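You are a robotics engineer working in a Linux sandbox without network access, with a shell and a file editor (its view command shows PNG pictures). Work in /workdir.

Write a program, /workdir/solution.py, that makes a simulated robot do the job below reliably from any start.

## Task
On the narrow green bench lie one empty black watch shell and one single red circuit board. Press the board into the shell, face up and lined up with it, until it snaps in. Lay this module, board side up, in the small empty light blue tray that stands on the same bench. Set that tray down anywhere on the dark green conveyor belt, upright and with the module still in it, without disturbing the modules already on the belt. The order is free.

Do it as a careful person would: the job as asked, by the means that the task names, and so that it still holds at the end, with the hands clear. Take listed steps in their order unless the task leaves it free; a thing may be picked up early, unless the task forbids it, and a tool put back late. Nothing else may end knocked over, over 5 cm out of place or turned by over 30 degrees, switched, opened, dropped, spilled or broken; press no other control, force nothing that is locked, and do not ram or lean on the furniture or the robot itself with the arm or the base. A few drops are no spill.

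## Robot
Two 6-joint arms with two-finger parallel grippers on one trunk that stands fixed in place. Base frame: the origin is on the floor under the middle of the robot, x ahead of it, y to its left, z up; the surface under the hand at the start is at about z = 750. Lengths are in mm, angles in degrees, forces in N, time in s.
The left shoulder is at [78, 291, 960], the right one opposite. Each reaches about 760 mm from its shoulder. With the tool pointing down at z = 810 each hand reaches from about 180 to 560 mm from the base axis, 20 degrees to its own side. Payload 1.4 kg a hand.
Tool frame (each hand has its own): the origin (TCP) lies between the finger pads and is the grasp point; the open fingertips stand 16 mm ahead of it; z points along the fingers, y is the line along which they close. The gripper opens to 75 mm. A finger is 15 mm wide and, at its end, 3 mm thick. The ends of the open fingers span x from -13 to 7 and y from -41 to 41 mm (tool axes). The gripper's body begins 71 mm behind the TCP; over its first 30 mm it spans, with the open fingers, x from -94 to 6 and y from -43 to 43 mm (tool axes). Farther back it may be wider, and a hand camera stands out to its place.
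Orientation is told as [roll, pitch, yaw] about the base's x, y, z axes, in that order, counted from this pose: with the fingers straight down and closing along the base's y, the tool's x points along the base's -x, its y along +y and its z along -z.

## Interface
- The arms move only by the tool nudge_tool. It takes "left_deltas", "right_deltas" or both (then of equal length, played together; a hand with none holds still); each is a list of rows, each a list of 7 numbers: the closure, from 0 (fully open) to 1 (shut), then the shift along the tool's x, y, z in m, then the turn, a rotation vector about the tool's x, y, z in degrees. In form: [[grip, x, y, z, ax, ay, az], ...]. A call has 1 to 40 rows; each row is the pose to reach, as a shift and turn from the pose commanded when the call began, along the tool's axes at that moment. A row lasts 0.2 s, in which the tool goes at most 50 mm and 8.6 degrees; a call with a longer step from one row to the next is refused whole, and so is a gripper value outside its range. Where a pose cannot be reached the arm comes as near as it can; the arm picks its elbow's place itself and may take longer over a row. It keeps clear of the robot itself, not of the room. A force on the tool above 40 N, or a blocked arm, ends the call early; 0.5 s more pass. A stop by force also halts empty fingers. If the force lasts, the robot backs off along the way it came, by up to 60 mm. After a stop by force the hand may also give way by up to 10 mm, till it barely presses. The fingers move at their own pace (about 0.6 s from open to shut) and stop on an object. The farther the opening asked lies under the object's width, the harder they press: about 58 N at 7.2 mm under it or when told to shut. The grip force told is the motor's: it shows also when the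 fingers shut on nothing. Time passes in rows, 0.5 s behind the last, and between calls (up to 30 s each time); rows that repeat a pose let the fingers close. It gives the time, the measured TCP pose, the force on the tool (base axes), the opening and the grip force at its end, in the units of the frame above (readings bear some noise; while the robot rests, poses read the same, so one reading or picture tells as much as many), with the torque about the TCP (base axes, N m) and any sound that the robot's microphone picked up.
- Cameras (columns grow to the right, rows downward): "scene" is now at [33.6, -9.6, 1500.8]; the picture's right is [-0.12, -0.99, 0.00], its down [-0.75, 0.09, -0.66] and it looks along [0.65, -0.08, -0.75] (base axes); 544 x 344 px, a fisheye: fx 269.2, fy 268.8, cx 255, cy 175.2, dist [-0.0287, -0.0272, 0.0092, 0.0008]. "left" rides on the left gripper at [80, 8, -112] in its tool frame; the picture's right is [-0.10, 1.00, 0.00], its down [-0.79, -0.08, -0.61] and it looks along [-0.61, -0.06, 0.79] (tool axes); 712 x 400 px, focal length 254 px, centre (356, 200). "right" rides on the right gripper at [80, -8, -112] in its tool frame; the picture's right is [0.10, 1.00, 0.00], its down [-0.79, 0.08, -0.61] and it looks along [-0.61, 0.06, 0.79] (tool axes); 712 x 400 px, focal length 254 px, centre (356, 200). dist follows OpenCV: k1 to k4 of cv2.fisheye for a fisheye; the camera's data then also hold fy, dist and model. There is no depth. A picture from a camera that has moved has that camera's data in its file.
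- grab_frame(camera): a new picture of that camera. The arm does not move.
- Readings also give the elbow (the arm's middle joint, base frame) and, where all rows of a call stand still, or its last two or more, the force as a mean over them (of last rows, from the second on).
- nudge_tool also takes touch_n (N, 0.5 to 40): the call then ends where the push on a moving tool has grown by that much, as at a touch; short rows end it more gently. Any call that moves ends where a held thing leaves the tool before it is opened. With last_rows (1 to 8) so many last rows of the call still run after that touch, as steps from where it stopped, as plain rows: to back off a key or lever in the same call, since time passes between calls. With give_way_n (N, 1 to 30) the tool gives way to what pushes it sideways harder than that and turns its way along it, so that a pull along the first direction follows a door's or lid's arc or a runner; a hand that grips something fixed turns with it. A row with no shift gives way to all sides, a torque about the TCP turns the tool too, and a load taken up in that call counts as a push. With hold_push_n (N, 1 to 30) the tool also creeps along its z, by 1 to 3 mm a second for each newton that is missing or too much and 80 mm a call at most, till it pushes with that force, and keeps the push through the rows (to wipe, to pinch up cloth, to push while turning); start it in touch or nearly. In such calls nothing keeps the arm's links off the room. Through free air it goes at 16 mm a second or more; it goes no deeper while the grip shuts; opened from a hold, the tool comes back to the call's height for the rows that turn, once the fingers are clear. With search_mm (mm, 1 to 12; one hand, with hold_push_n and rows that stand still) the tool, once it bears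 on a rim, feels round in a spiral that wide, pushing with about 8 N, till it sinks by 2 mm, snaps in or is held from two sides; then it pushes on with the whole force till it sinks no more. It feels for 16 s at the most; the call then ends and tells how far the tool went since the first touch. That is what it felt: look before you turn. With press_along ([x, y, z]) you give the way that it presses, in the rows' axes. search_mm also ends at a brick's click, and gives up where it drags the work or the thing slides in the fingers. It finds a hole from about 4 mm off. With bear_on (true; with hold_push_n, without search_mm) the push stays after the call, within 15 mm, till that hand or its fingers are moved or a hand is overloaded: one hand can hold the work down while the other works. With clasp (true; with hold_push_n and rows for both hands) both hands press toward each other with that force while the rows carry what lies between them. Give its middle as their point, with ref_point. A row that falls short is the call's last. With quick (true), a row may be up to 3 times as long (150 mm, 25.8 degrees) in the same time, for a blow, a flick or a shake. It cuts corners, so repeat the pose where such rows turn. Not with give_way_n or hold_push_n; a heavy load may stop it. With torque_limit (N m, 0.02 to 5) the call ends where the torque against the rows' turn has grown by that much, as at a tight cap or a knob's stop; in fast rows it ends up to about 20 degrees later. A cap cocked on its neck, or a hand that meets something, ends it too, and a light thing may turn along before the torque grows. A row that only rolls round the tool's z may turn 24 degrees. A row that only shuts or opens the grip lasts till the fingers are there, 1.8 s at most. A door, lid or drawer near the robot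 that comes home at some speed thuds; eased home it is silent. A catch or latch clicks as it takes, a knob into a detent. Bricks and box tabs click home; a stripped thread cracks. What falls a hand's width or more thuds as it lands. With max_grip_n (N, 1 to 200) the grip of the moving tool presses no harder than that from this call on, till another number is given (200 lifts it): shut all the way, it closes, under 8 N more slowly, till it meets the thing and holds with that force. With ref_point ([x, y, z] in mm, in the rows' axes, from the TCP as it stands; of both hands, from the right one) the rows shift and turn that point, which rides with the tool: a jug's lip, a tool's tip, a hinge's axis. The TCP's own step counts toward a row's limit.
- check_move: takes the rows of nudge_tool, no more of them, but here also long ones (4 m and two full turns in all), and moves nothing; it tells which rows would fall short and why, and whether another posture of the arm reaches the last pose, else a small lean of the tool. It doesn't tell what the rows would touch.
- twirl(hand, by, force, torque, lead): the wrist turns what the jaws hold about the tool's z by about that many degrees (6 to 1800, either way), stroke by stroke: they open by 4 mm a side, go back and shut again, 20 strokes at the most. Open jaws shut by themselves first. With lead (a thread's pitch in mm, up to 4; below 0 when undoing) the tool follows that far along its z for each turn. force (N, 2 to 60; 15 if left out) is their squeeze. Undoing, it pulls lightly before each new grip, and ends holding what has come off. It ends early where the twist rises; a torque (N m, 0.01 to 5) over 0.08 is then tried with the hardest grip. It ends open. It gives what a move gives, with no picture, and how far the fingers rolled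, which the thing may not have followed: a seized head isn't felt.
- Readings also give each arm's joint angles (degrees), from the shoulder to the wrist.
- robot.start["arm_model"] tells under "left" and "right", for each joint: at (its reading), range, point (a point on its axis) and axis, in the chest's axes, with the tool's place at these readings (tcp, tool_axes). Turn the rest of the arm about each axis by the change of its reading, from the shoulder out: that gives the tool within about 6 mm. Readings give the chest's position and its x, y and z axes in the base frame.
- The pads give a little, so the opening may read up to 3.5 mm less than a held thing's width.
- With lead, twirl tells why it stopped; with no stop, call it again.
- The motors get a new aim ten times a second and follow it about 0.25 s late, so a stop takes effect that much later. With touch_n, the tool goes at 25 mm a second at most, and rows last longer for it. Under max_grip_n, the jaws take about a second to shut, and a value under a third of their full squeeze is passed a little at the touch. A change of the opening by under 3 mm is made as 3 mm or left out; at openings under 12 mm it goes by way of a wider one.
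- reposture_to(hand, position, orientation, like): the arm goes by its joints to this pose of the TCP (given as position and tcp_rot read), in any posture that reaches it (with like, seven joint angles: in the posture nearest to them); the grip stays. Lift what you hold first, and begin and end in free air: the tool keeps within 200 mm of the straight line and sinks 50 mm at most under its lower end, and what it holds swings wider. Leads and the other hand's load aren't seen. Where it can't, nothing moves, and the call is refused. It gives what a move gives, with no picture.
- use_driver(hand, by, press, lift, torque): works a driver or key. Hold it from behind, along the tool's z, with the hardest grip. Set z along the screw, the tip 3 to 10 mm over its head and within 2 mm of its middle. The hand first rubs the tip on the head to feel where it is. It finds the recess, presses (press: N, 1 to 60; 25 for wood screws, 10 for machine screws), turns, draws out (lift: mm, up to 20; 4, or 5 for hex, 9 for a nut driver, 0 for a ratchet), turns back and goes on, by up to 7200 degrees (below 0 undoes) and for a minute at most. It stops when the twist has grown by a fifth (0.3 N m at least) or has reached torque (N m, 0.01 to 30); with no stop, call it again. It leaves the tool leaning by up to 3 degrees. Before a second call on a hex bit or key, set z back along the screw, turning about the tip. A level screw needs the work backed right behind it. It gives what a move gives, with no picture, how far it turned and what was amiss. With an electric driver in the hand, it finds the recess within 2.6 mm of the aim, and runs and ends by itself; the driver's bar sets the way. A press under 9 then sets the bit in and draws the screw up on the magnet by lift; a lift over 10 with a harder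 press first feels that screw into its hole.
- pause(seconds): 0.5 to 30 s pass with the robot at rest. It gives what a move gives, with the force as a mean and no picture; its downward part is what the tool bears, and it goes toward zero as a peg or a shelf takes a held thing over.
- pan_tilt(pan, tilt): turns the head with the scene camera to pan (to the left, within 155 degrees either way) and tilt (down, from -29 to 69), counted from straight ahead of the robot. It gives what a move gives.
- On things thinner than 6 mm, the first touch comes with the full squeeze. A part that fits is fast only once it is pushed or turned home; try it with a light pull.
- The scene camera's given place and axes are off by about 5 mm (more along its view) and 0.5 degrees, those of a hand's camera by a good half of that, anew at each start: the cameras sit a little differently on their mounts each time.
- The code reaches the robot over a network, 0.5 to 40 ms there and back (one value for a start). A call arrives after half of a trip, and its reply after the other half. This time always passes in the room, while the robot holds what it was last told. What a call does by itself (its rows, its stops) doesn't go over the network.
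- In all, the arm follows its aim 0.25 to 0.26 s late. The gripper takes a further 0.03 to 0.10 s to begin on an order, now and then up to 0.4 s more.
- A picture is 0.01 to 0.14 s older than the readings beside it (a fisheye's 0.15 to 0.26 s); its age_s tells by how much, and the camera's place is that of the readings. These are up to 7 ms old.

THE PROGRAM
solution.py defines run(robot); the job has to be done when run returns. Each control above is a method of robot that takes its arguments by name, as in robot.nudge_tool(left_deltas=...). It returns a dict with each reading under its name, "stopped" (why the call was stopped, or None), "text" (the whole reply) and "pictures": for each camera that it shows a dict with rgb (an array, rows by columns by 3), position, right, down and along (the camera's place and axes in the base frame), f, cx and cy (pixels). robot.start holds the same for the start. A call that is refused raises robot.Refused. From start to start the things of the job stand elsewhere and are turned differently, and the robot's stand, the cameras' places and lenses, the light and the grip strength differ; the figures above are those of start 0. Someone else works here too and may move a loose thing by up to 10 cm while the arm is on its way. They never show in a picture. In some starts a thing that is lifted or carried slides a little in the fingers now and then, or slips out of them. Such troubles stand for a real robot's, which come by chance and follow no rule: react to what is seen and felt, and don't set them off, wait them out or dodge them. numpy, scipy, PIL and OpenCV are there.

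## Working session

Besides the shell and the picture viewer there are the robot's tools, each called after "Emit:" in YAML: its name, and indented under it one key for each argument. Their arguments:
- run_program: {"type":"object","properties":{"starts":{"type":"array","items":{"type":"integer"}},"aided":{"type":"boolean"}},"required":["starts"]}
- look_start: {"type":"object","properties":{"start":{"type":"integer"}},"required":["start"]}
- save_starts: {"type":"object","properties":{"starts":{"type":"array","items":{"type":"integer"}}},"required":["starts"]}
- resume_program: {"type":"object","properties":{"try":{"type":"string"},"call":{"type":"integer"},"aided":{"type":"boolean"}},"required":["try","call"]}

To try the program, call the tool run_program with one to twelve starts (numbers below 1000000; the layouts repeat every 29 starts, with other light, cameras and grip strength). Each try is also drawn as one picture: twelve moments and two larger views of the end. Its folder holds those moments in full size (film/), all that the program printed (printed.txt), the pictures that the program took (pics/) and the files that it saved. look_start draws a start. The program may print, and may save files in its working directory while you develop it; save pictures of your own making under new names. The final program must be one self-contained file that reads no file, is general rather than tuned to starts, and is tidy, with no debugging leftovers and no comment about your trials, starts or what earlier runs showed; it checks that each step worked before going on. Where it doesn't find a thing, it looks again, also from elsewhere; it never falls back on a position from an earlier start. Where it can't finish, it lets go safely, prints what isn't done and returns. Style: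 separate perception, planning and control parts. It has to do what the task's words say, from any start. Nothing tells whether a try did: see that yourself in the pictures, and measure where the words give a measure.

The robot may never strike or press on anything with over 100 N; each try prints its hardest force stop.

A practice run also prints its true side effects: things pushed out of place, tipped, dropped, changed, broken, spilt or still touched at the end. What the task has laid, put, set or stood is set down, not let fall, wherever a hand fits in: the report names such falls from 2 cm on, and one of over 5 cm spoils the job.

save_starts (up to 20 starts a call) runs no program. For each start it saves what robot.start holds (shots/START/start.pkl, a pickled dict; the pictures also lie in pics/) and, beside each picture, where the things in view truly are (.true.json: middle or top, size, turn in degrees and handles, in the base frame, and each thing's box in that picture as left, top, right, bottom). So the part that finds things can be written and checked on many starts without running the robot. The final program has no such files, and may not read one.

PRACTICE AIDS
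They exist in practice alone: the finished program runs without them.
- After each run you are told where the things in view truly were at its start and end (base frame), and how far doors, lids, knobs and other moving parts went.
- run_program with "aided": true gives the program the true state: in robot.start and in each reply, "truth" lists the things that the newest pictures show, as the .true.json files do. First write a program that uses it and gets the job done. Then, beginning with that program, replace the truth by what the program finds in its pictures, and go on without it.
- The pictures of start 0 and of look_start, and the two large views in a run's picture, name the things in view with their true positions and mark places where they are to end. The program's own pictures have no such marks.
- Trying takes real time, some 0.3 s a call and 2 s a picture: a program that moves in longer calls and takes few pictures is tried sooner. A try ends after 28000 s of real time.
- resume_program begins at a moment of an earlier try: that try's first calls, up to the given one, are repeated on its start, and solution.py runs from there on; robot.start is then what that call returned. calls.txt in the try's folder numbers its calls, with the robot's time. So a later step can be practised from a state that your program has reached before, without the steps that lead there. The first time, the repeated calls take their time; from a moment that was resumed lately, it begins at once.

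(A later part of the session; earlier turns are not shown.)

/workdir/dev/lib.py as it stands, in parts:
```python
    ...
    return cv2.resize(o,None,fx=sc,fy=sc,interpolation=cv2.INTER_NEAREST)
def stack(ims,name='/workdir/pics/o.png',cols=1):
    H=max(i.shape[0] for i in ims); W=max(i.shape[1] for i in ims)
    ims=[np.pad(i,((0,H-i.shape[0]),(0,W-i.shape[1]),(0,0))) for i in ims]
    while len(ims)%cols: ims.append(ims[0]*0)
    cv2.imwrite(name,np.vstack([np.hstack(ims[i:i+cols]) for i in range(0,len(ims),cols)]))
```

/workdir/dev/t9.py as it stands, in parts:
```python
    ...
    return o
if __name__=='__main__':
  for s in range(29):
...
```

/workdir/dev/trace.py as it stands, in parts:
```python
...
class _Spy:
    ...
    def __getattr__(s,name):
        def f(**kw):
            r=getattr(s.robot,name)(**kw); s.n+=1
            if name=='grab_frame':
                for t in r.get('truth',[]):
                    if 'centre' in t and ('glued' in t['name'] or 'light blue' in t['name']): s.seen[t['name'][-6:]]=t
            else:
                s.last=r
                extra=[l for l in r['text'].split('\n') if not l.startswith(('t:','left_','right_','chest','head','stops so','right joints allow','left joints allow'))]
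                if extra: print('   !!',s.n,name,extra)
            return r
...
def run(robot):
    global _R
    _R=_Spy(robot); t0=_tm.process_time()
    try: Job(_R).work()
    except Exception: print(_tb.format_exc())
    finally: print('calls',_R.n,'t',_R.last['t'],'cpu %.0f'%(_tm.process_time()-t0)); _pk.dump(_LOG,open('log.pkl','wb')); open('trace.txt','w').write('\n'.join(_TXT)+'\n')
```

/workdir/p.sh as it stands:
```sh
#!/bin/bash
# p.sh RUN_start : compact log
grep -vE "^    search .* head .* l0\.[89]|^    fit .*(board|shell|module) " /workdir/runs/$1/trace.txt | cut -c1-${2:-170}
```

Emit:
run_program:
  starts: [3,14,2,23]
  aided: true

```text
start 3: the program ran to its end; ended at 201 s after 204 calls; force stops 0; side effects: none; picture: runs/019_start3/film.png
truly, at the start (base frame, mm): wet-glued watch module middle [471.0, -196.0, 755.0], turned 157.0 degrees; small light blue tray top [400.0, 25.0, 754.0], turned 144.0 degrees; small light blue tray middle [400.0, 25.0, 774.0], turned 144.0 degrees; green conveyor belt middle [716.0, -50.0, 711.0], turned 90.0 degrees; red circuit board middle [279.0, -454.0, 794.0], turned -158.0 degrees; red circuit board middle [284.0, -543.0, 796.0], turned 111.0 degrees; red circuit board middle [303.0, -476.0, 786.0], turned -60.0 degrees; red circuit board middle [299.0, -533.0, 786.0], turned 137.0 degrees; red circuit board middle [285.0, -439.0, 786.0], turned 68.0 degrees; red circuit board middle [305.0, -470.0, 789.0], turned 23.0 degrees; red circuit board middle [269.0, -569.0, 781.0], turned -176.0 degrees; red circuit board middle [302.0, -462.0, 783.0], turned -45.0 degrees; red circuit board middle [298.0, -529.0, 780.0], turned 11.0 degrees; red circuit board middle [301.0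, -486.0, 775.0], turned -57.0 degrees; red circuit board middle [324.0, -436.0, 792.0], turned 118.0 degrees; red circuit board middle [276.0, -570.0, 776.0], turned -163.0 degrees
truly, at the end (base frame, mm): wet-glued watch module middle [634.0, -81.0, 755.0], turned 99.0 degrees; small light blue tray top [627.0, -63.0, 750.0], turned 100.0 degrees; small light blue tray middle [627.0, -63.0, 770.0], turned 100.0 degrees; green conveyor belt middle [716.0, -50.0, 711.0], turned 90.0 degrees; red circuit board middle [279.0, -454.0, 794.0], turned -158.0 degrees; red circuit board middle [285.0, -439.0, 786.0], turned 68.0 degrees; red circuit board middle [303.0, -476.0, 786.0], turned -60.0 degrees; red circuit board middle [284.0, -543.0, 796.0], turned 111.0 degrees; red circuit board middle [305.0, -470.0, 789.0], turned 23.0 degrees; red circuit board middle [302.0, -462.0, 783.0], turned -45.0 degrees; red circuit board middle [293.0, -428.0, 779.0], turned 26.0 degrees; red circuit board middle [324.0, -436.0, 792.0], turned 118.0 degrees; red circuit board middle [299.0, -533.0, 786.0], turned 137.0 degrees; red circuit board middle [301.0, -486.0, 775.0], turned -57.0 degrees; red circuit board middle [269.0, -569.0, 781.0], turned -176.0 degrees; red circuit board middle [298.0, -529.0, 780.0], turned 11.0 degrees
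Done: the tray stands on the belt with the module in it.
calls 204 t 201.2 cpu 27

start 14: the program ran to its end; ended at 193 s after 285 calls; force stops 0; side effects: far module/cap is still touched; picture: runs/019_start14/film.png
truly, at the start (base frame, mm): wet-glued watch module middle [478.0, -65.0, 755.0], turned -14.0 degrees; small light blue tray top [371.0, 214.0, 754.0], turned 69.0 degrees; small light blue tray middle [371.0, 214.0, 774.0], turned 69.0 degrees; green conveyor belt middle [715.0, 0.0, 711.0], turned 90.0 degrees; red circuit board middle [284.0, -493.0, 796.0], turned 111.0 degrees; red circuit board middle [299.0, -483.0, 786.0], turned 137.0 degrees; red circuit board middle [279.0, -404.0, 794.0], turned -158.0 degrees; red circuit board middle [303.0, -426.0, 786.0], turned -60.0 degrees; red circuit board middle [269.0, -519.0, 781.0], turned -176.0 degrees; red circuit board middle [299.0, -479.0, 780.0], turned 11.0 degrees; red circuit board middle [305.0, -420.0, 789.0], turned 23.0 degrees; red circuit board middle [276.0, -520.0, 776.0], turned -163.0 degrees; red circuit board middle [313.0, -521.0, 788.0], turned -104.0 degrees; red circuit board middle [302.0, -412.0, 783.0], turned -45.0 degrees; red circuit board middle [301.0, -435.0, 775.0], turned -57.0 degrees; red circuit board middle [285.0, -389.0, 786.0], turned 68.0 degrees
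truly, at the end (base frame, mm): wet-glued watch module middle [323.0, -83.0, 755.0], turned 28.0 degrees; small light blue tray top [371.0, 214.0, 754.0], turned 69.0 degrees; small light blue tray middle [371.0, 214.0, 774.0], turned 69.0 degrees; green conveyor belt middle [715.0, 0.0, 711.0], turned 90.0 degrees; wet-glued red circuit board middle [365.0, -70.0, 765.0], turned 32.0 degrees; fitted red circuit board middle [601.0, -207.0, 758.0], turned 125.0 degrees; black tweezers middle [350.0, 550.0, 755.0], turned 90.0 degrees; black watch module middle [603.0, -223.0, 751.0], turned 125.0 degrees; red circuit board middle [442.0, -410.0, 782.0], turned 144.0 degrees; red circuit board middle [483.0, -429.0, 790.0], turned 45.0 degrees; fitted red circuit board middle [619.0, 223.0, 752.0], turned -94.0 degrees; red circuit board middle [482.0, -425.0, 797.0], turned 31.0 degrees; red circuit board middle [485.0, -429.0, 787.0], turned -33.0 degrees; red circuit board middle [482.0, -444.0, 797.0], turned 32.0 degrees; black watch module middle [628.0, 237.0, 751.0], turned -94.0 degrees; small blue board tray middle [379.0, -468.0, 777.0], turned 84.0 degrees
ring up: row 1 steps farther than a row can; nothing moved
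Trouble: row 1 steps farther than a row can; nothing moved
Trouble while clearing up: row 1 steps farther than a row can; nothing moved
Trouble while clearing up: row 1 steps farther than a row can; nothing moved
Trouble while clearing up: row 1 steps farther than a row can; nothing moved
Trouble: row 1 steps farther than a row can; nothing moved
Trouble while clearing up: row 1 steps farther than a row can; nothing moved
Trouble while clearing up: row 1 steps farther than a row can; nothing moved
Trouble while clearing up: row 1 steps farther than a row can; nothing moved
Trouble: row 1 steps farther than a row can; nothing moved
Trouble while clearing up: row 1 steps farther than a row can; nothing moved
Trouble while clearing up: row 1 steps farther than a row can; nothing moved
Trouble while clearing up: row 1 steps farther than a row can; nothing moved
Trouble: row 1 steps farther than a row can; nothing moved
Trouble while clearing up: row 1 steps farther than a row can; nothing moved
Trouble while clearing up: row 1 steps farther than a row can; nothing moved
Trouble while clearing up: row 1 steps farther than a row can; nothing moved
Trouble: row 1 steps farther than a row can; nothing moved
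Trouble while clearing up: row 1 steps farther than a row can; nothing moved
Trouble while clearing up: row 1 steps farther than a row can; nothing moved
Trouble while clearing up: row 1 steps farther than a row can; nothing moved
Trouble: row 1 steps farther than a row can; nothing moved
Trouble while clearing up: row 1 steps farther than a row can; nothing moved
Trouble while clearing up: row 1 steps farther than a row can; nothing moved
Trouble while clearing up: row 1 steps farther than a row can; nothing moved
Trouble: row 1 steps farther than a row can; nothing moved
Trouble while clearing up: row 1 steps farther than a row can; nothing moved
Trouble while clearing up: row 1 steps farther than a row can; nothing moved
Trouble while clearing up: row 1 steps farther than a row can; nothing moved
Trouble: row 1 steps farther than a row can; nothing moved
Trouble while clearing up: row 1 steps farther than a row can; nothing moved
Trouble while clearing up: row 1 steps farther than a row can; nothing moved
Trouble while clearing up: row 1 steps farther than a row can; nothing moved
Not done: press the board into the shell; lay the module in the tray; set the tray on the belt.
calls 245 t 176.3 cpu 41

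start 2: the program ran to its end; ended at 352 s after 304 calls; force stops 0; side effects: none; picture: runs/019_start2/film.png
truly, at the start (base frame, mm): wet-glued watch module middle [314.0, -89.0, 755.0], turned -4.0 degrees; small light blue tray top [381.0, 60.0, 754.0], turned -100.0 degrees; small light blue tray middle [381.0, 60.0, 774.0], turned -100.0 degrees; green conveyor belt middle [716.0, 0.0, 711.0], turned 90.0 degrees; wet-glued red circuit board middle [412.0, -127.0, 754.0], turned 90.0 degrees; red circuit board middle [324.0, -386.0, 792.0], turned 118.0 degrees; red circuit board middle [285.0, -389.0, 786.0], turned 68.0 degrees; red circuit board middle [293.0, -378.0, 779.0], turned 26.0 degrees; red circuit board middle [279.0, -404.0, 794.0], turned -158.0 degrees; red circuit board middle [360.0, -397.0, 786.0], turned 84.0 degrees; red circuit board middle [382.0, -396.0, 782.0], turned 158.0 degrees; red circuit board middle [305.0, -420.0, 789.0], turned 23.0 degrees; red circuit board middle [302.0, -412.0, 783.0], turned -45.0 degrees; red circuit board middle [303.0, -426.0, 786.0], turned -60.0 degrees; red circuit board middle [399.0, -413.0, 801.0], turned 38.0 degrees; red circuit board middle [387.0, -418.0, 785.0], turned -24.0 degrees
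truly, at the end (base frame, mm): wet-glued watch module middle [314.0, -89.0, 755.0], turned -4.0 degrees; small light blue tray top [381.0, 60.0, 754.0], turned -100.0 degrees; small light blue tray middle [381.0, 60.0, 774.0], turned -100.0 degrees; green conveyor belt middle [716.0, 0.0, 711.0], turned 90.0 degrees; wet-glued red circuit board middle [393.0, -150.0, 754.0], turned -29.0 degrees; fitted red circuit board middle [601.0, -208.0, 758.0], turned 125.0 degrees; black watch module middle [603.0, -223.0, 751.0], turned 125.0 degrees; red circuit board middle [382.0, -396.0, 782.0], turned 158.0 degrees; red circuit board middle [360.0, -397.0, 786.0], turned 84.0 degrees; red circuit board middle [324.0, -386.0, 792.0], turned 118.0 degrees; red circuit board middle [442.0, -410.0, 782.0], turned 144.0 degrees; red circuit board middle [399.0, -413.0, 801.0], turned 38.0 degrees; red circuit board middle [285.0, -389.0, 786.0], turned 68.0 degrees; black tweezers middle [350.0, 550.0, 755.0], turned 90.0 degrees; red circuit board middle [483.0, -429.0, 790.0], turned 45.0 degrees; red circuit board middle [456.0, -435.0, 781.0], turned -132.0 degrees
Trouble: the shell is not under the hand
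Trouble: the shell is not under the hand
Trouble: the shell is not under the hand
Trouble: the shell is not under the hand
Trouble: the shell is not under the hand
Trouble: the shell is not under the hand
Trouble: the shell is not under the hand
Trouble: the shell is not under the hand
Trouble: the shell is not under the hand
Trouble: the shell is not under the hand
Not done: press the board into the shell; lay the module in the tray; set the tray on the belt.
calls 304 t 351.6 cpu 58

start 23: the program ran to its end; ended at 169 s after 155 calls; force stops 0; side effects: none; picture: runs/019_start23/film.png
truly, at the start (base frame, mm): wet-glued watch module middle [459.0, -64.0, 755.0], turned 174.0 degrees; small light blue tray top [341.0, 37.0, 754.0], turned 83.0 degrees; small light blue tray middle [341.0, 37.0, 774.0], turned 83.0 degrees; green conveyor belt middle [715.0, 0.0, 711.0], turned 90.0 degrees; wet-glued red circuit board middle [413.0, -127.0, 754.0], turned 90.0 degrees; red circuit board middle [324.0, -386.0, 792.0], turned 118.0 degrees; red circuit board middle [285.0, -389.0, 786.0], turned 68.0 degrees; red circuit board middle [293.0, -378.0, 779.0], turned 26.0 degrees; red circuit board middle [279.0, -404.0, 794.0], turned -158.0 degrees; red circuit board middle [360.0, -397.0, 786.0], turned 84.0 degrees; red circuit board middle [382.0, -396.0, 782.0], turned 158.0 degrees; fitted red circuit board middle [619.0, 223.0, 752.0], turned -94.0 degrees; red circuit board middle [305.0, -420.0, 789.0], turned 23.0 degrees; red circuit board middle [302.0, -412.0, 783.0], turned -45.0 degrees; red circuit board middle [303.0, -426.0, 786.0], turned -60.0 degrees; red circuit board middle [399.0, -412.0, 801.0], turned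 38.0 degrees
truly, at the end (base frame, mm): wet-glued watch module middle [676.0, 97.0, 755.0], turned -179.0 degrees; small light blue tray top [657.0, 92.0, 750.0], turned -179.0 degrees; small light blue tray middle [657.0, 92.0, 770.0], turned -179.0 degrees; green conveyor belt middle [715.0, 0.0, 711.0], turned 90.0 degrees; red circuit board middle [284.0, -493.0, 796.0], turned 111.0 degrees; red circuit board middle [279.0, -404.0, 794.0], turned -158.0 degrees; red circuit board middle [269.0, -519.0, 781.0], turned -176.0 degrees; red circuit board middle [299.0, -483.0, 786.0], turned 137.0 degrees; red circuit board middle [285.0, -389.0, 786.0], turned 68.0 degrees; red circuit board middle [303.0, -426.0, 786.0], turned -60.0 degrees; red circuit board middle [305.0, -420.0, 789.0], turned 23.0 degrees; red circuit board middle [302.0, -412.0, 783.0], turned -45.0 degrees; red circuit board middle [299.0, -479.0, 780.0], turned 11.0 degrees; red circuit board middle [301.0, -435.0, 775.0], turned -57.0 degrees; red circuit board middle [293.0, -378.0, 779.0], turned 26.0 degrees; red circuit board middle [324.0, -386.0, 792.0], turned 118.0 degrees
Done: the tray stands on the belt with the module in it.
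calls 155 t 169.3 cpu 22
```

```bash
cd /workdir && ./p.sh 019_start14 170 | head -70; echo ======; ./p.sh 019_start2 170 | head -24
```

```text
>> 0 t0 survey 
>> 6 t7 carry shell right (318.2,-90.0,750.0 t0.0,0.0 y30.0) c0.61 ule[478, -65, 755]/-14/0 ray[371, 214, 774]/69/0
>> 6 t7 pick shell right  ule[478, -65, 755]/-14/0 ray[371, 214, 774]/69/0
    mount [-1.71 -2.29  3.16]
    route right (469.9,-66.5,801.0 t0.0,0.0 y-110.0) 14 e7
    search 18 hand shell (474.3,-74.9,750.0 t0.0,0.0 y-20.0) l0.84
    shut 25 38.4
    route right (317.5,-88.8,793.8 t2.1,-0.9 y-59.7) 9 e4
>> 30 t33 set_down  ule[323, -79, 787]/33/4 ray[371, 214, 774]/69/0 ard[413, -127, 754]/90/2
    touch True 12.5 [-0.5, -1.3, 5.4]
>> 40 t43 pick board right  ule[323, -79, 787]/33/4 ray[371, 214, 774]/69/0 ard[413, -127, 754]/90/2
    search 44 hand board (412.5,-151.0,750.0 t0.0,0.0 y90.0) l0.91
    shut 51 16.0
>> 53 t56 insert ule[321, -80, 755]/33/0 ray[371, 214, 774]/69/0 ard[413, -128, 768]/90/9
    search 56 hand shell (313.0,-82.7,750.0 t0.0,0.0 y30.0) l0.81
>> 58 t61 lower_into  
      off 61 [ 1.97  1.02 21.29 -0.05 -0.83  0.49] m0.44
      off 63 [ 1.48  1.19 22.74 -0.55 -0.39 -0.08] m0.42
      off 65 [-0.25  0.59 20.71 -1.11  0.62 -0.02] m0.41
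      off 67 [ 0.32 -0.02 21.95 -0.8   0.91 -0.3 ] m0.40
      off 69 [ 0.41 -0.12 22.55 -0.36  1.14  0.33] m0.39
      off 71 [ 1.72  0.14 19.67 -0.76  1.12  0.61] m0.31
      off 73 [ 0.33 -0.14 18.31 -1.43  1.26  0.1 ] m0.35
      off 75 [ 0.23  0.1  17.83 -1.63  1.23 -0.26] m0.34
      off 77 [ 0.27  0.13 17.86 -1.99  1.5  -0.3 ] m0.34
      off 79 [ 0.38  0.03 18.29 -2.16  1.51  0.19] m0.31
      off 81 [ 0.36  0.1  18.49 -2.72  1.67  0.15] m0.34
      off 83 [ 0.32  0.14 18.59 -2.91  1.78  0.08] m0.33
      off 85 [ 0.32  0.23 18.69 -3.09  2.   -0.06] m0.30
      off 87 [ 0.25  0.26 18.92 -3.37  2.52 -0.32] m0.33
      off 89 [ 0.2   0.22 19.11 -3.37  2.79 -0.38] m0.31
      off 91 [ 0.25  0.17 20.04 -3.11  3.36  0.06] m0.34
      off 93 [ 0.35  0.19 20.15 -3.28  3.97  0.11] m0.34
      off 95 [ 0.4   0.34 20.91 -2.41  6.1  -0.07] m0.29
>> 97 t90 lower_into  
      off 100 [-1.84 -0.13 15.34  0.28  0.21  0.47] m0.46
      off 102 [-1.92 -0.   13.31 -0.29  0.64  0.27] m0.39
      off 104 [-1.1   0.33 12.26 -0.51  1.11 -0.33] m0.39
      off 106 [-0.69  0.35 11.27 -0.19  1.46 -0.48] m0.40
      off 108 [-0.53  0.27 10.85  0.47  2.11  0.  ] m0.36
      off 110 [-0.6   0.19 11.3   0.53  3.16  0.06] m0.39
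      off 112 [-0.63  0.19 11.53  1.23  3.7   0.09] m0.38
      off 114 [-0.62  0.19 11.5   1.56  4.43  0.05] m0.37
      off 116 [-1.63  1.49  7.72  2.7   6.77 -1.  ] m0.20
      off 118 [-1.66  1.41  7.63  3.45  8.25 -0.53] m0.19
      off 120 [-1.68  1.39  7.76  4.08  8.79 -0.33] m0.24
      off 122 [-1.51  1.21  7.68  4.85  8.94  0.29] m0.22
      off 124 [-1.51  1.26  7.67  5.01  9.12  0.18] m0.22
      off 126 [-1.55  1.24  7.87  5.34 10.06  0.25] m0.22
      off 128 [-1.57  1.24  8.05  5.16 10.33  0.1 ] m0.23
      off 130 [-1.57  1.23  8.2   5.1  10.49  0.  ] m0.21
      off 132 [-1.6   1.27  8.26  5.11 10.72 -0.1 ] m0.22
      off 134 [-1.04  1.09  8.34  5.36 12.22 -0.21] m0.24
>> 136 t118 lower_into  
      off 139 [-1.34 -1.32 17.11 -0.86  0.34  1.38] m0.33
      off 141 [-1.15 -1.65 16.49 -1.25  0.18 -0.27] m0.35
      off 143 [ 0.32 -0.58 16.85 -1.36 -0.57 -0.99] m0.43
      off 145 [-0.75 -0.52 15.25 -1.52 -0.49 -0.42] m0.40
      off 147 [ 0.62  0.63 13.43 -2.58 -1.72 -0.51] m0.42
      off 149 [ 0.4   1.22 13.92 -3.47 -3.13  0.34] m0.42
      off 151 [ 0.07  1.46 14.56 -4.85 -4.32  0.58] m0.39
      off 153 [-0.34  1.72 15.46 -6.15 -5.73  0.64] m0.41
      off 155 [-0.73  1.93 16.39 -7.27 -6.37  0.55] m0.36
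      off 157 [-1.46  2.7  18.07 -8.04 -6.89  0.53] m0.32
      off 159 [-1.75  2.92 18.68 -9.   -7.4   0.1 ] m0.38
      off 161 [-2.1   3.19 19.64 -9.85 -7.56  0.54] m0.34
      off 163 [-1.75  4.42 23.53 -9.33 -3.47 -1.67] m0.29
      off 165 [ -0.66   4.95  24.02 -10.24  -2.28  -0.61] m0.35
      off 167 [  1.51   4.48  28.54 -12.02  -0.75  -1.69] m0.44
      off 169 [  1.06   1.01  34.16 -14.12   1.84  -1.88] m0.46
======
>> 0 t0 survey 
>> 6 t8 pick board right  ule[314, -89, 755]/-4/0 ray[381, 60, 774]/-100/0
    mount [-0.82  0.83  4.56]
    search 17 hand board (416.6,-143.6,750.0 t0.0,0.0 y90.0) l0.92
    shut 24 16.0
>> 26 t31 insert ule[314, -89, 755]/-4/0 ray[381, 60, 774]/-100/0 ard[412, -129, 772]/90/2
    search 29 hand shell (312.7,-90.8,750.0 t0.0,0.0 y-10.0) l0.60
Trouble: the shell is not under the hand
>> 29 t36 recover ule[314, -89, 755]/-4/0 ray[381, 60, 774]/-100/0 ard[373, -80, 779]/1/8
>> 31 t38 set_down  ule[314, -89, 755]/-4/0 ray[381, 60, 774]/-100/0 ard[373, -80, 779]/1/8
    touch True 8.9 [-1.8, 0.1, 2.5]
>> 39 t46 survey ule[314, -89, 755]/-4/0 ray[381, 60, 774]/-100/0 ard[373, -80, 779]/1/8
>> 42 t51 pick board right  ule[314, -89, 755]/-4/0 ray[381, 60, 774]/-100/0 ard[373, -80, 779]/1/8
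    search 46 hand board (333.8,-178.4,750.0 t0.0,0.0 y0.0) l0.90
    shut 53 16.0
>> 55 t66 insert ule[314, -89, 755]/-4/0 ray[381, 60, 774]/-100/0 ard[350, -173, 772]/1/2
    search 58 hand shell (314.1,-91.6,750.0 t0.0,0.0 y-100.0) l0.48
Trouble: the shell is not under the hand
>> 58 t68 recover ule[314, -89, 755]/-4/0 ray[381, 60, 774]/-100/0 ard[379, -83, 786]/1/7
>> 60 t71 set_down  ule[314, -89, 755]/-4/0 ray[381, 60, 774]/-100/0 ard[379, -83, 786]/1/7
    touch True 8.8 [-1.4, -0.7, 2.9]
>> 68 t79 survey ule[314, -89, 755]/-4/0 ray[381, 60, 774]/-100/0 ard[379, -83, 786]/1/7
>> 71 t84 pick board right  ule[314, -89, 755]/-4/0 ray[381, 60, 774]/-100/0 ard[379, -83, 786]/1/7
    search 75 hand board (376.7,-148.4,750.0 t0.0,0.0 y-30.0) l0.95
```

```bash
cd /workdir && ./p.sh 019_start3 150 | grep -v push; echo ======; ./p.sh 019_start23 150 | grep -v push
```

```text
>> 0 t0 survey 
>> 6 t7 carry shell right (407.2,-270.0,750.0 t0.0,0.0 y90.0) c0.48 ule[471, -196, 755]/157/0 ray[400, 25, 774]/144/0
>> 6 t7 pick shell right  ule[471, -196, 755]/157/0 ray[400, 25, 774]/144/0
    mount [-3.97  1.46  3.03]
    route right (470.6,-188.6,825.0 t0.0,0.0 y-110.0) 14 e12
    search 17 hand shell (466.9,-197.8,750.0 t0.0,0.0 y160.0) l0.90
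    shut 24 38.2
>> 29 t32 set_down  ule[406, -270, 782]/91/3 ray[400, 25, 774]/144/0 ard[412, -177, 754]/90/2
    touch True 1.9 [1.0, 0.0, 1.3]
>> 35 t39 pick board right  ule[406, -270, 782]/91/3 ray[400, 25, 774]/144/0 ard[412, -177, 754]/90/2
    search 40 hand board (415.5,-192.4,750.0 t0.0,0.0 y90.0) l0.87
    shut 47 15.8
>> 49 t54 insert ule[410, -270, 755]/89/0 ray[400, 25, 774]/144/0 ard[412, -178, 771]/89/2
    search 52 hand shell (408.1,-272.0,750.0 t0.0,0.0 y90.0) l0.60
>> 54 t57 lower_into  
      off 57 [-1.44  1.28 16.47 -0.58  1.77  0.33] m0.43
      off 59 [-1.48  1.1  12.86 -0.76  3.43  0.17] m0.43
      off 61 [-0.53  0.67 11.5  -0.36  2.61 -0.04] m0.50
      off 63 [-0.69  0.4  12.81 -0.15  2.01  0.02] m0.45
      off 65 [-0.94 -0.17 14.95  0.45  1.46 -0.24] m0.39
      off 67 [-1.18 -0.36 16.12  0.13  0.82 -0.24] m0.41
      off 69 [-1.18 -0.35 15.95  0.15  0.52 -0.62] m0.40
      off 71 [-0.97 -0.04 15.97 -0.18  0.5  -1.22] m0.53
      off 73 [-0.72  0.89 14.48  1.23  0.67 -0.22] m0.42
      off 75 [-0.6   0.9  13.12  2.66  2.16  0.27] m0.40
      off 77 [-0.52  0.96 11.59  2.66  2.52  0.09] m0.38
      off 79 [-0.24  1.04  9.4   2.84  2.73  0.05] m0.39
      off 81 [-0.01  1.1   7.36  2.42  3.01  0.04] m0.36
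      off 83 [-0.08  1.18  7.32  2.15  3.13 -0.32] m0.34
      off 85 [-0.03  0.98  7.24  2.16  3.59 -0.03] m0.32
      off 87 [0.01 0.89 7.36 2.01 3.59 0.1 ] m0.34
      off 89 [0.03 0.82 7.44 1.81 3.83 0.12] m0.30
      off 91 [-0.02  0.79  7.63  1.63  3.83 -0.15] m0.34
>> 93 t86 lower_into  
      off 96 [-0.32  0.29 14.18  0.59  0.03  0.53] m0.39
      off 98 [-0.77  0.79 10.91  1.29 -0.28  0.08] m0.34
      off 100 [-0.71  0.55  9.5   1.51 -0.34  0.26] m0.33
      off 102 [-0.47  0.6   8.6   1.64 -0.73 -0.65] m0.36
      off 104 [ 0.12 -1.02  8.54  1.21 -0.75 -0.76] m0.30
      off 106 [-0.38 -0.02  7.84  1.72 -0.79  0.29] m0.34
      off 108 [-0.54  0.93  6.09  2.35 -0.46 -0.1 ] m0.36
      off 110 [-0.45  0.99  5.36  2.59 -0.15 -0.11] m0.36
      off 112 [-0.43  1.02  5.17  2.93  0.29 -0.11] m0.36
      off 114 [-0.44  1.07  4.89  3.61  0.81 -0.05] m0.35
      off 116 [-0.47  1.07  4.74  4.48  1.57 -0.04] m0.36
>> 117 t103 lower_into  
      off 120 [-1.37  2.02 15.79  1.26  0.11  0.79] m0.39
      off 122 [-0.4  -1.49 15.14  0.78 -0.33  0.  ] m0.41
      off 124 [-0.2   0.28  9.01  1.15 -0.39 -0.11] m0.48
      off 126 [-0.29  0.5   6.95  1.14 -0.85 -0.04] m0.44
      off 128 [ 0.2  -0.07  2.86  1.28 -0.64 -0.05] m0.44
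      off 130 [ 0.4  -0.03  0.95  1.41  0.03 -0.4 ] m0.36
>> 132 t115 press ule[412, -272, 755]/88/2 ray[400, 25, 774]/144/0 ard[406, -259, 759]/88/2
    search 136 hand module (408.4,-274.9,750.0 t0.0,0.0 y90.0) l0.88
      off 138 [ 0.93 -0.13  1.65 -1.49 -0.89 -0.16] m0.36
    shut 139 0.0
    touch True 6.2 [-1.2, -1.2, 3.0]
   !! 150 nudge_tool ['heard: snap']
>> 152 t136 lay_in_tray right (416.1,21.9,754.0 t0.0,0.0 y140.0) c0.16 ule[412, -272, 755]/88/0 ray[400, 25, 774]/144/0 ard[405, -259, 758]/88/0
>> 152 t136 pick module right  ule[412, -272, 755]/88/0 ray[400, 25, 774]/144/0 ard[405, -259, 758]/88/0
    search 156 hand module (409.8,-273.5,750.0 t0.0,0.0 y90.0) l0.88
    shut 163 16.2
    slide 168 (386.0,30.6,750.0 t0.0,0.0 y-33.0) 0.92
    fit 168 tray (394.3,21.3,745.7 t5.4,3.3 y-36.9) moved [12.  -3.3 -4.3 -5.8  2.5 -3.8] m0.01
    fit 171 tray (394.4,21.8,744.4 t5.5,3.3 y-37.1) moved [-0.1  0.6 -1.2 -0.   0.1 -0.2] m0.01
>> 171 t155 set_down  ule[420, 20, 782]/144/5 ray[400, 25, 774]/144/0 ard[405, 22, 785]/144/5
    touch True 3.4 [0.0, -0.8, 3.3]
>> 177 t162 survey ule[420, 20, 782]/144/5 ray[400, 25, 774]/144/0 ard[405, 22, 785]/144/5
    route right (200.0,-460.0,960.0 t0.0,-0.0 y150.0) 34 e12
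>> 181 t171 carry tray right (628.7,-60.0,746.0 t0.0,0.0 y-80.0) c0.20 ule[418, 17, 759]/143/0 ray[400, 25, 774]/144/0 ard[405, 22, 785]/144/5
>> 181 t171 pick tray right  ule[418, 17, 759]/143/0 ray[400, 25, 774]/144/0 ard[405, 22, 785]/144/5
    slide 185 (396.8,21.6,750.0 t0.0,0.0 y-40.0) 0.93
    fit 185 tray (394.5,28.8,749.8 t2.2,-2.3 y-36.9) moved [-6.3  4.  -0.2  0.4  3.1  3.1] m0.09
    fit 187 tray (397.8,25.2,752.2 t3.5,-1.0 y-36.8) moved [ 4.6 -0.8  2.7 -1.8  0.3  0.1] m0.06
    fit 189 tray (402.0,24.4,750.2 t2.5,-2.1 y-36.7) moved [ 4.   1.8 -1.8  1.4 -0.1  0.1] m0.12
    shut 190 6.5
    fit 192 tray (396.0,22.4,767.9 t3.2,-0.5 y-37.0) moved [-2.9 -1.3  1.9 -0.9 -0.7 -0.4] m0.12
    fit 195 tray (623.1,-62.8,766.0 t1.9,0.5 y-79.7) moved [ 0.4 -1.1  1.7 -1.1  0.2  0.5] m0.11
>> 195 t187 set_down  ule[631, -79, 774]/100/3 ray[624, -60, 789]/101/3 ard[621, -67, 776]/99/3
    touch True 0.4 [-1.7, -1.5, 2.5]
>> 200 t193 survey ule[631, -79, 774]/100/3 ray[624, -60, 789]/101/3 ard[621, -67, 776]/99/3
    route right (200.0,-460.0,960.0 t0.0,-0.0 y150.0) 30 e10
Done: the tray stands on the belt with the module in it.
calls 204 t 201.2 cpu 27
======
>> 0 t0 survey 
>> 6 t8 carry shell right (413.1,-240.0,750.0 t0.0,0.0 y90.0) c0.72 ule[459, -64, 755]/174/0 ray[341, 37, 774]/83/0
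>> 6 t8 pick shell right  ule[459, -64, 755]/174/0 ray[341, 37, 774]/83/0
    mount [ 2.87 -0.91 -3.61]
    route right (466.8,-67.7,801.0 t0.0,0.0 y-100.0) 16 e10
    search 17 hand shell (455.3,-50.5,750.0 t0.0,0.0 y170.0) l0.94
    shut 24 38.5
>> 29 t34 set_down  ule[413, -244, 776]/93/5 ray[341, 37, 774]/83/0 ard[413, -127, 754]/90/2
    touch True 3.8 [2.3, 0.0, -0.1]
>> 35 t40 pick board right  ule[413, -244, 776]/93/5 ray[341, 37, 774]/83/0 ard[413, -127, 754]/90/2
    search 40 hand board (415.6,-126.7,750.0 t0.0,0.0 y90.0) l0.94
    shut 47 16.3
>> 49 t57 insert ule[413, -246, 755]/92/0 ray[341, 37, 774]/83/0 ard[408, -130, 769]/89/2
    search 52 hand shell (406.1,-239.8,750.0 t0.0,0.0 y90.0) l0.77
>> 54 t60 lower_into  
      off 57 [ 2.09  0.3  14.68 -0.39 -0.23  0.04] m0.29
      off 59 [ 1.86  1.18 10.13  0.34 -0.42  0.35] m0.27
      off 61 [ 0.61 -0.25  9.53  0.53 -0.48  0.49] m0.21
      off 63 [ 0.58 -3.09 10.11  0.17 -0.18 -0.11] m0.19
      off 65 [ 0.34 -0.17  8.69  1.35 -0.94  0.48] m0.23
      off 67 [ 0.35  0.44  6.12  1.81 -1.82  0.28] m0.23
      off 69 [ 0.54  0.2   1.83  2.28 -1.71  0.58] m0.24
      off 71 [ 0.4   0.85 -0.55  1.74 -1.49  0.4 ] m0.29
>> 73 t76 press ule[414, -245, 755]/91/3 ray[341, 37, 774]/83/0 ard[406, -233, 759]/91/3
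    search 77 hand module (414.2,-239.7,750.0 t0.0,0.0 y90.0) l0.93
      off 79 [-0.35  0.01  2.09  0.38 -0.63 -0.83] m0.29
    shut 80 0.0
    touch True 7.4 [-4.2, -1.7, 6.2]
   !! 91 nudge_tool ['heard: snap']
>> 93 t98 lay_in_tray right (346.2,9.2,754.0 t0.0,0.0 y80.0) c0.16 ule[413, -245, 755]/91/0 ray[341, 37, 774]/83/0 ard[406, -233, 758]/91/0
>> 93 t98 pick module right  ule[413, -245, 755]/91/0 ray[341, 37, 774]/83/0 ard[406, -233, 758]/91/0
    search 97 hand module (410.2,-238.4,750.0 t0.0,0.0 y90.0) l0.92
    shut 104 16.3
    route right (350.3,42.5,830.8 t1.1,-3.3 y-93.1) 12 e12
    slide 109 (326.1,48.9,750.0 t0.0,0.0 y-100.0) 0.88
    fit 109 tray (326.4,54.1,747.1 t4.5,-6.2 y-101.5) moved [-5.1 -0.6 -2.9 -5.6  5.2 -1.2] m0.04
    fit 112 tray (327.4,53.7,749.6 t4.8,-5.8 y-101.2) moved [-0.1  0.8  2.7 -0.2 -0.4  0.2] m0.02
>> 112 t117 set_down  ule[343, 14, 778]/82/4 ray[341, 37, 774]/83/0 ard[338, 29, 781]/82/4
    touch True 3.8 [-1.2, -3.8, 1.9]
>> 118 t123 survey ule[343, 14, 778]/82/4 ray[341, 37, 774]/83/0 ard[338, 29, 781]/82/4
    route right (200.0,-460.0,960.0 t0.0,-0.0 y150.0) 25 e11
>> 122 t131 carry tray left (656.2,90.0,746.0 t0.0,0.0 y0.0) c0.46 ule[343, 17, 759]/82/0 ray[341, 37, 774]/83/0 ard[338, 29, 781]/82/4
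>> 122 t131 pick tray left  ule[343, 17, 759]/82/0 ray[341, 37, 774]/83/0 ard[338, 29, 781]/82/4
    mount [0.74 0.72 0.27]
    slide 133 (337.5,32.7,750.0 t0.0,0.0 y-100.0) 0.91
    fit 133 tray (333.2,31.8,753.2 t0.8,3.4 y-99.8) moved [ 1.6 -4.1  3.2 -0.2 -3.5  0.2] m0.12
    fit 135 tray (335.4,33.2,754.0 t0.4,3.5 y-99.7) moved [-1.7  2.   1.   0.4 -0.1  0.1] m0.12
    fit 137 tray (336.2,34.1,753.4 t0.2,3.7 y-99.7) moved [-1.1  0.6 -0.6  0.2 -0.1  0. ] m0.12
    shut 138 5.9
    fit 140 tray (333.2,36.2,768.9 t0.6,3.1 y-99.8) moved [-0.3  0.  -0.2  0.2  0.  -0.1] m0.13
    route left (572.7,89.6,810.2 t14.7,-0.4 y-89.8) 23 e7
    fit 144 tray (649.3,92.8,761.9 t0.8,-0.1 y1.5) moved [-0.2  1.7 -1.4 -0.4 -0.4  1.6] m0.15
>> 144 t154 set_down  ule[670, 104, 775]/-178/2 ray[651, 98, 791]/-177/2 ard[657, 96, 777]/-178/2
    touch True 6.2 [0.2, 0.1, 0.9]
>> 151 t161 survey ule[670, 104, 775]/-178/2 ray[651, 98, 791]/-177/2 ard[657, 96, 777]/-178/2
    route left (200.0,460.0,960.0 t0.0,0.0 y-150.0) 27 e3
Done: the tray stands on the belt with the module in it.
calls 155 t 169.3 cpu 22
```

```bash
cd /workdir && cat > dev/calls.py <<'E'
# calls.py RUN cam n1 n2 ... : crop pictures by my call numbers (k-th grab_frame)
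import sys,glob,cv2,numpy as np
def picture_of(run,n):
    L=[l.split() for l in open(f'/workdir/runs/{run}/calls.txt')]
    k=sum(1 for l in L[:n] if 'grab_frame' in l)
    fs=[f for f in sorted(glob.glob(f'/workdir/runs/{run}/pics/*.png')) if not f.split('/')[-1].startswith('000')]
    return fs[k-1]
if __name__=='__main__':
    cols,sc=int(sys.argv[1]),float(sys.argv[2]); x0,y0,x1,y1=map(int,sys.argv[3].split(',')); ims=[]
    for a in sys.argv[4:]:
        if '_start' in a: run=a; continue
        f=picture_of(run,int(a)); im=cv2.imread(f)[y0:y1,x0:x1]; im=cv2.resize(im,None,fx=sc,fy=sc,interpolation=cv2.INTER_CUBIC)
        cv2.putText(im,run[9:]+':'+a,(3,14),0,.5,(0,255,255)); ims.append(im)
    H=max(i.shape[0] for i in ims); W=max(i.shape[1] for i in ims)
    ims=[np.pad(i,((0,H-i.shape[0]),(0,W-i.shape[1]),(0,0))) for i in ims]
    while len(ims)%cols: ims.append(ims[0]*0)
    cv2.imwrite('/workdir/pics/o.png',np.vstack([np.hstack(ims[i:i+cols]) for i in range(0,len(ims),cols)]))
E
python3 dev/calls.py 4 2 270,20,450,200 019_start2 29 58 019_start3 52 54 57 65 81 130 019_start14 56 58 61 75 100 108 118 139
```

```text
(no output)
```

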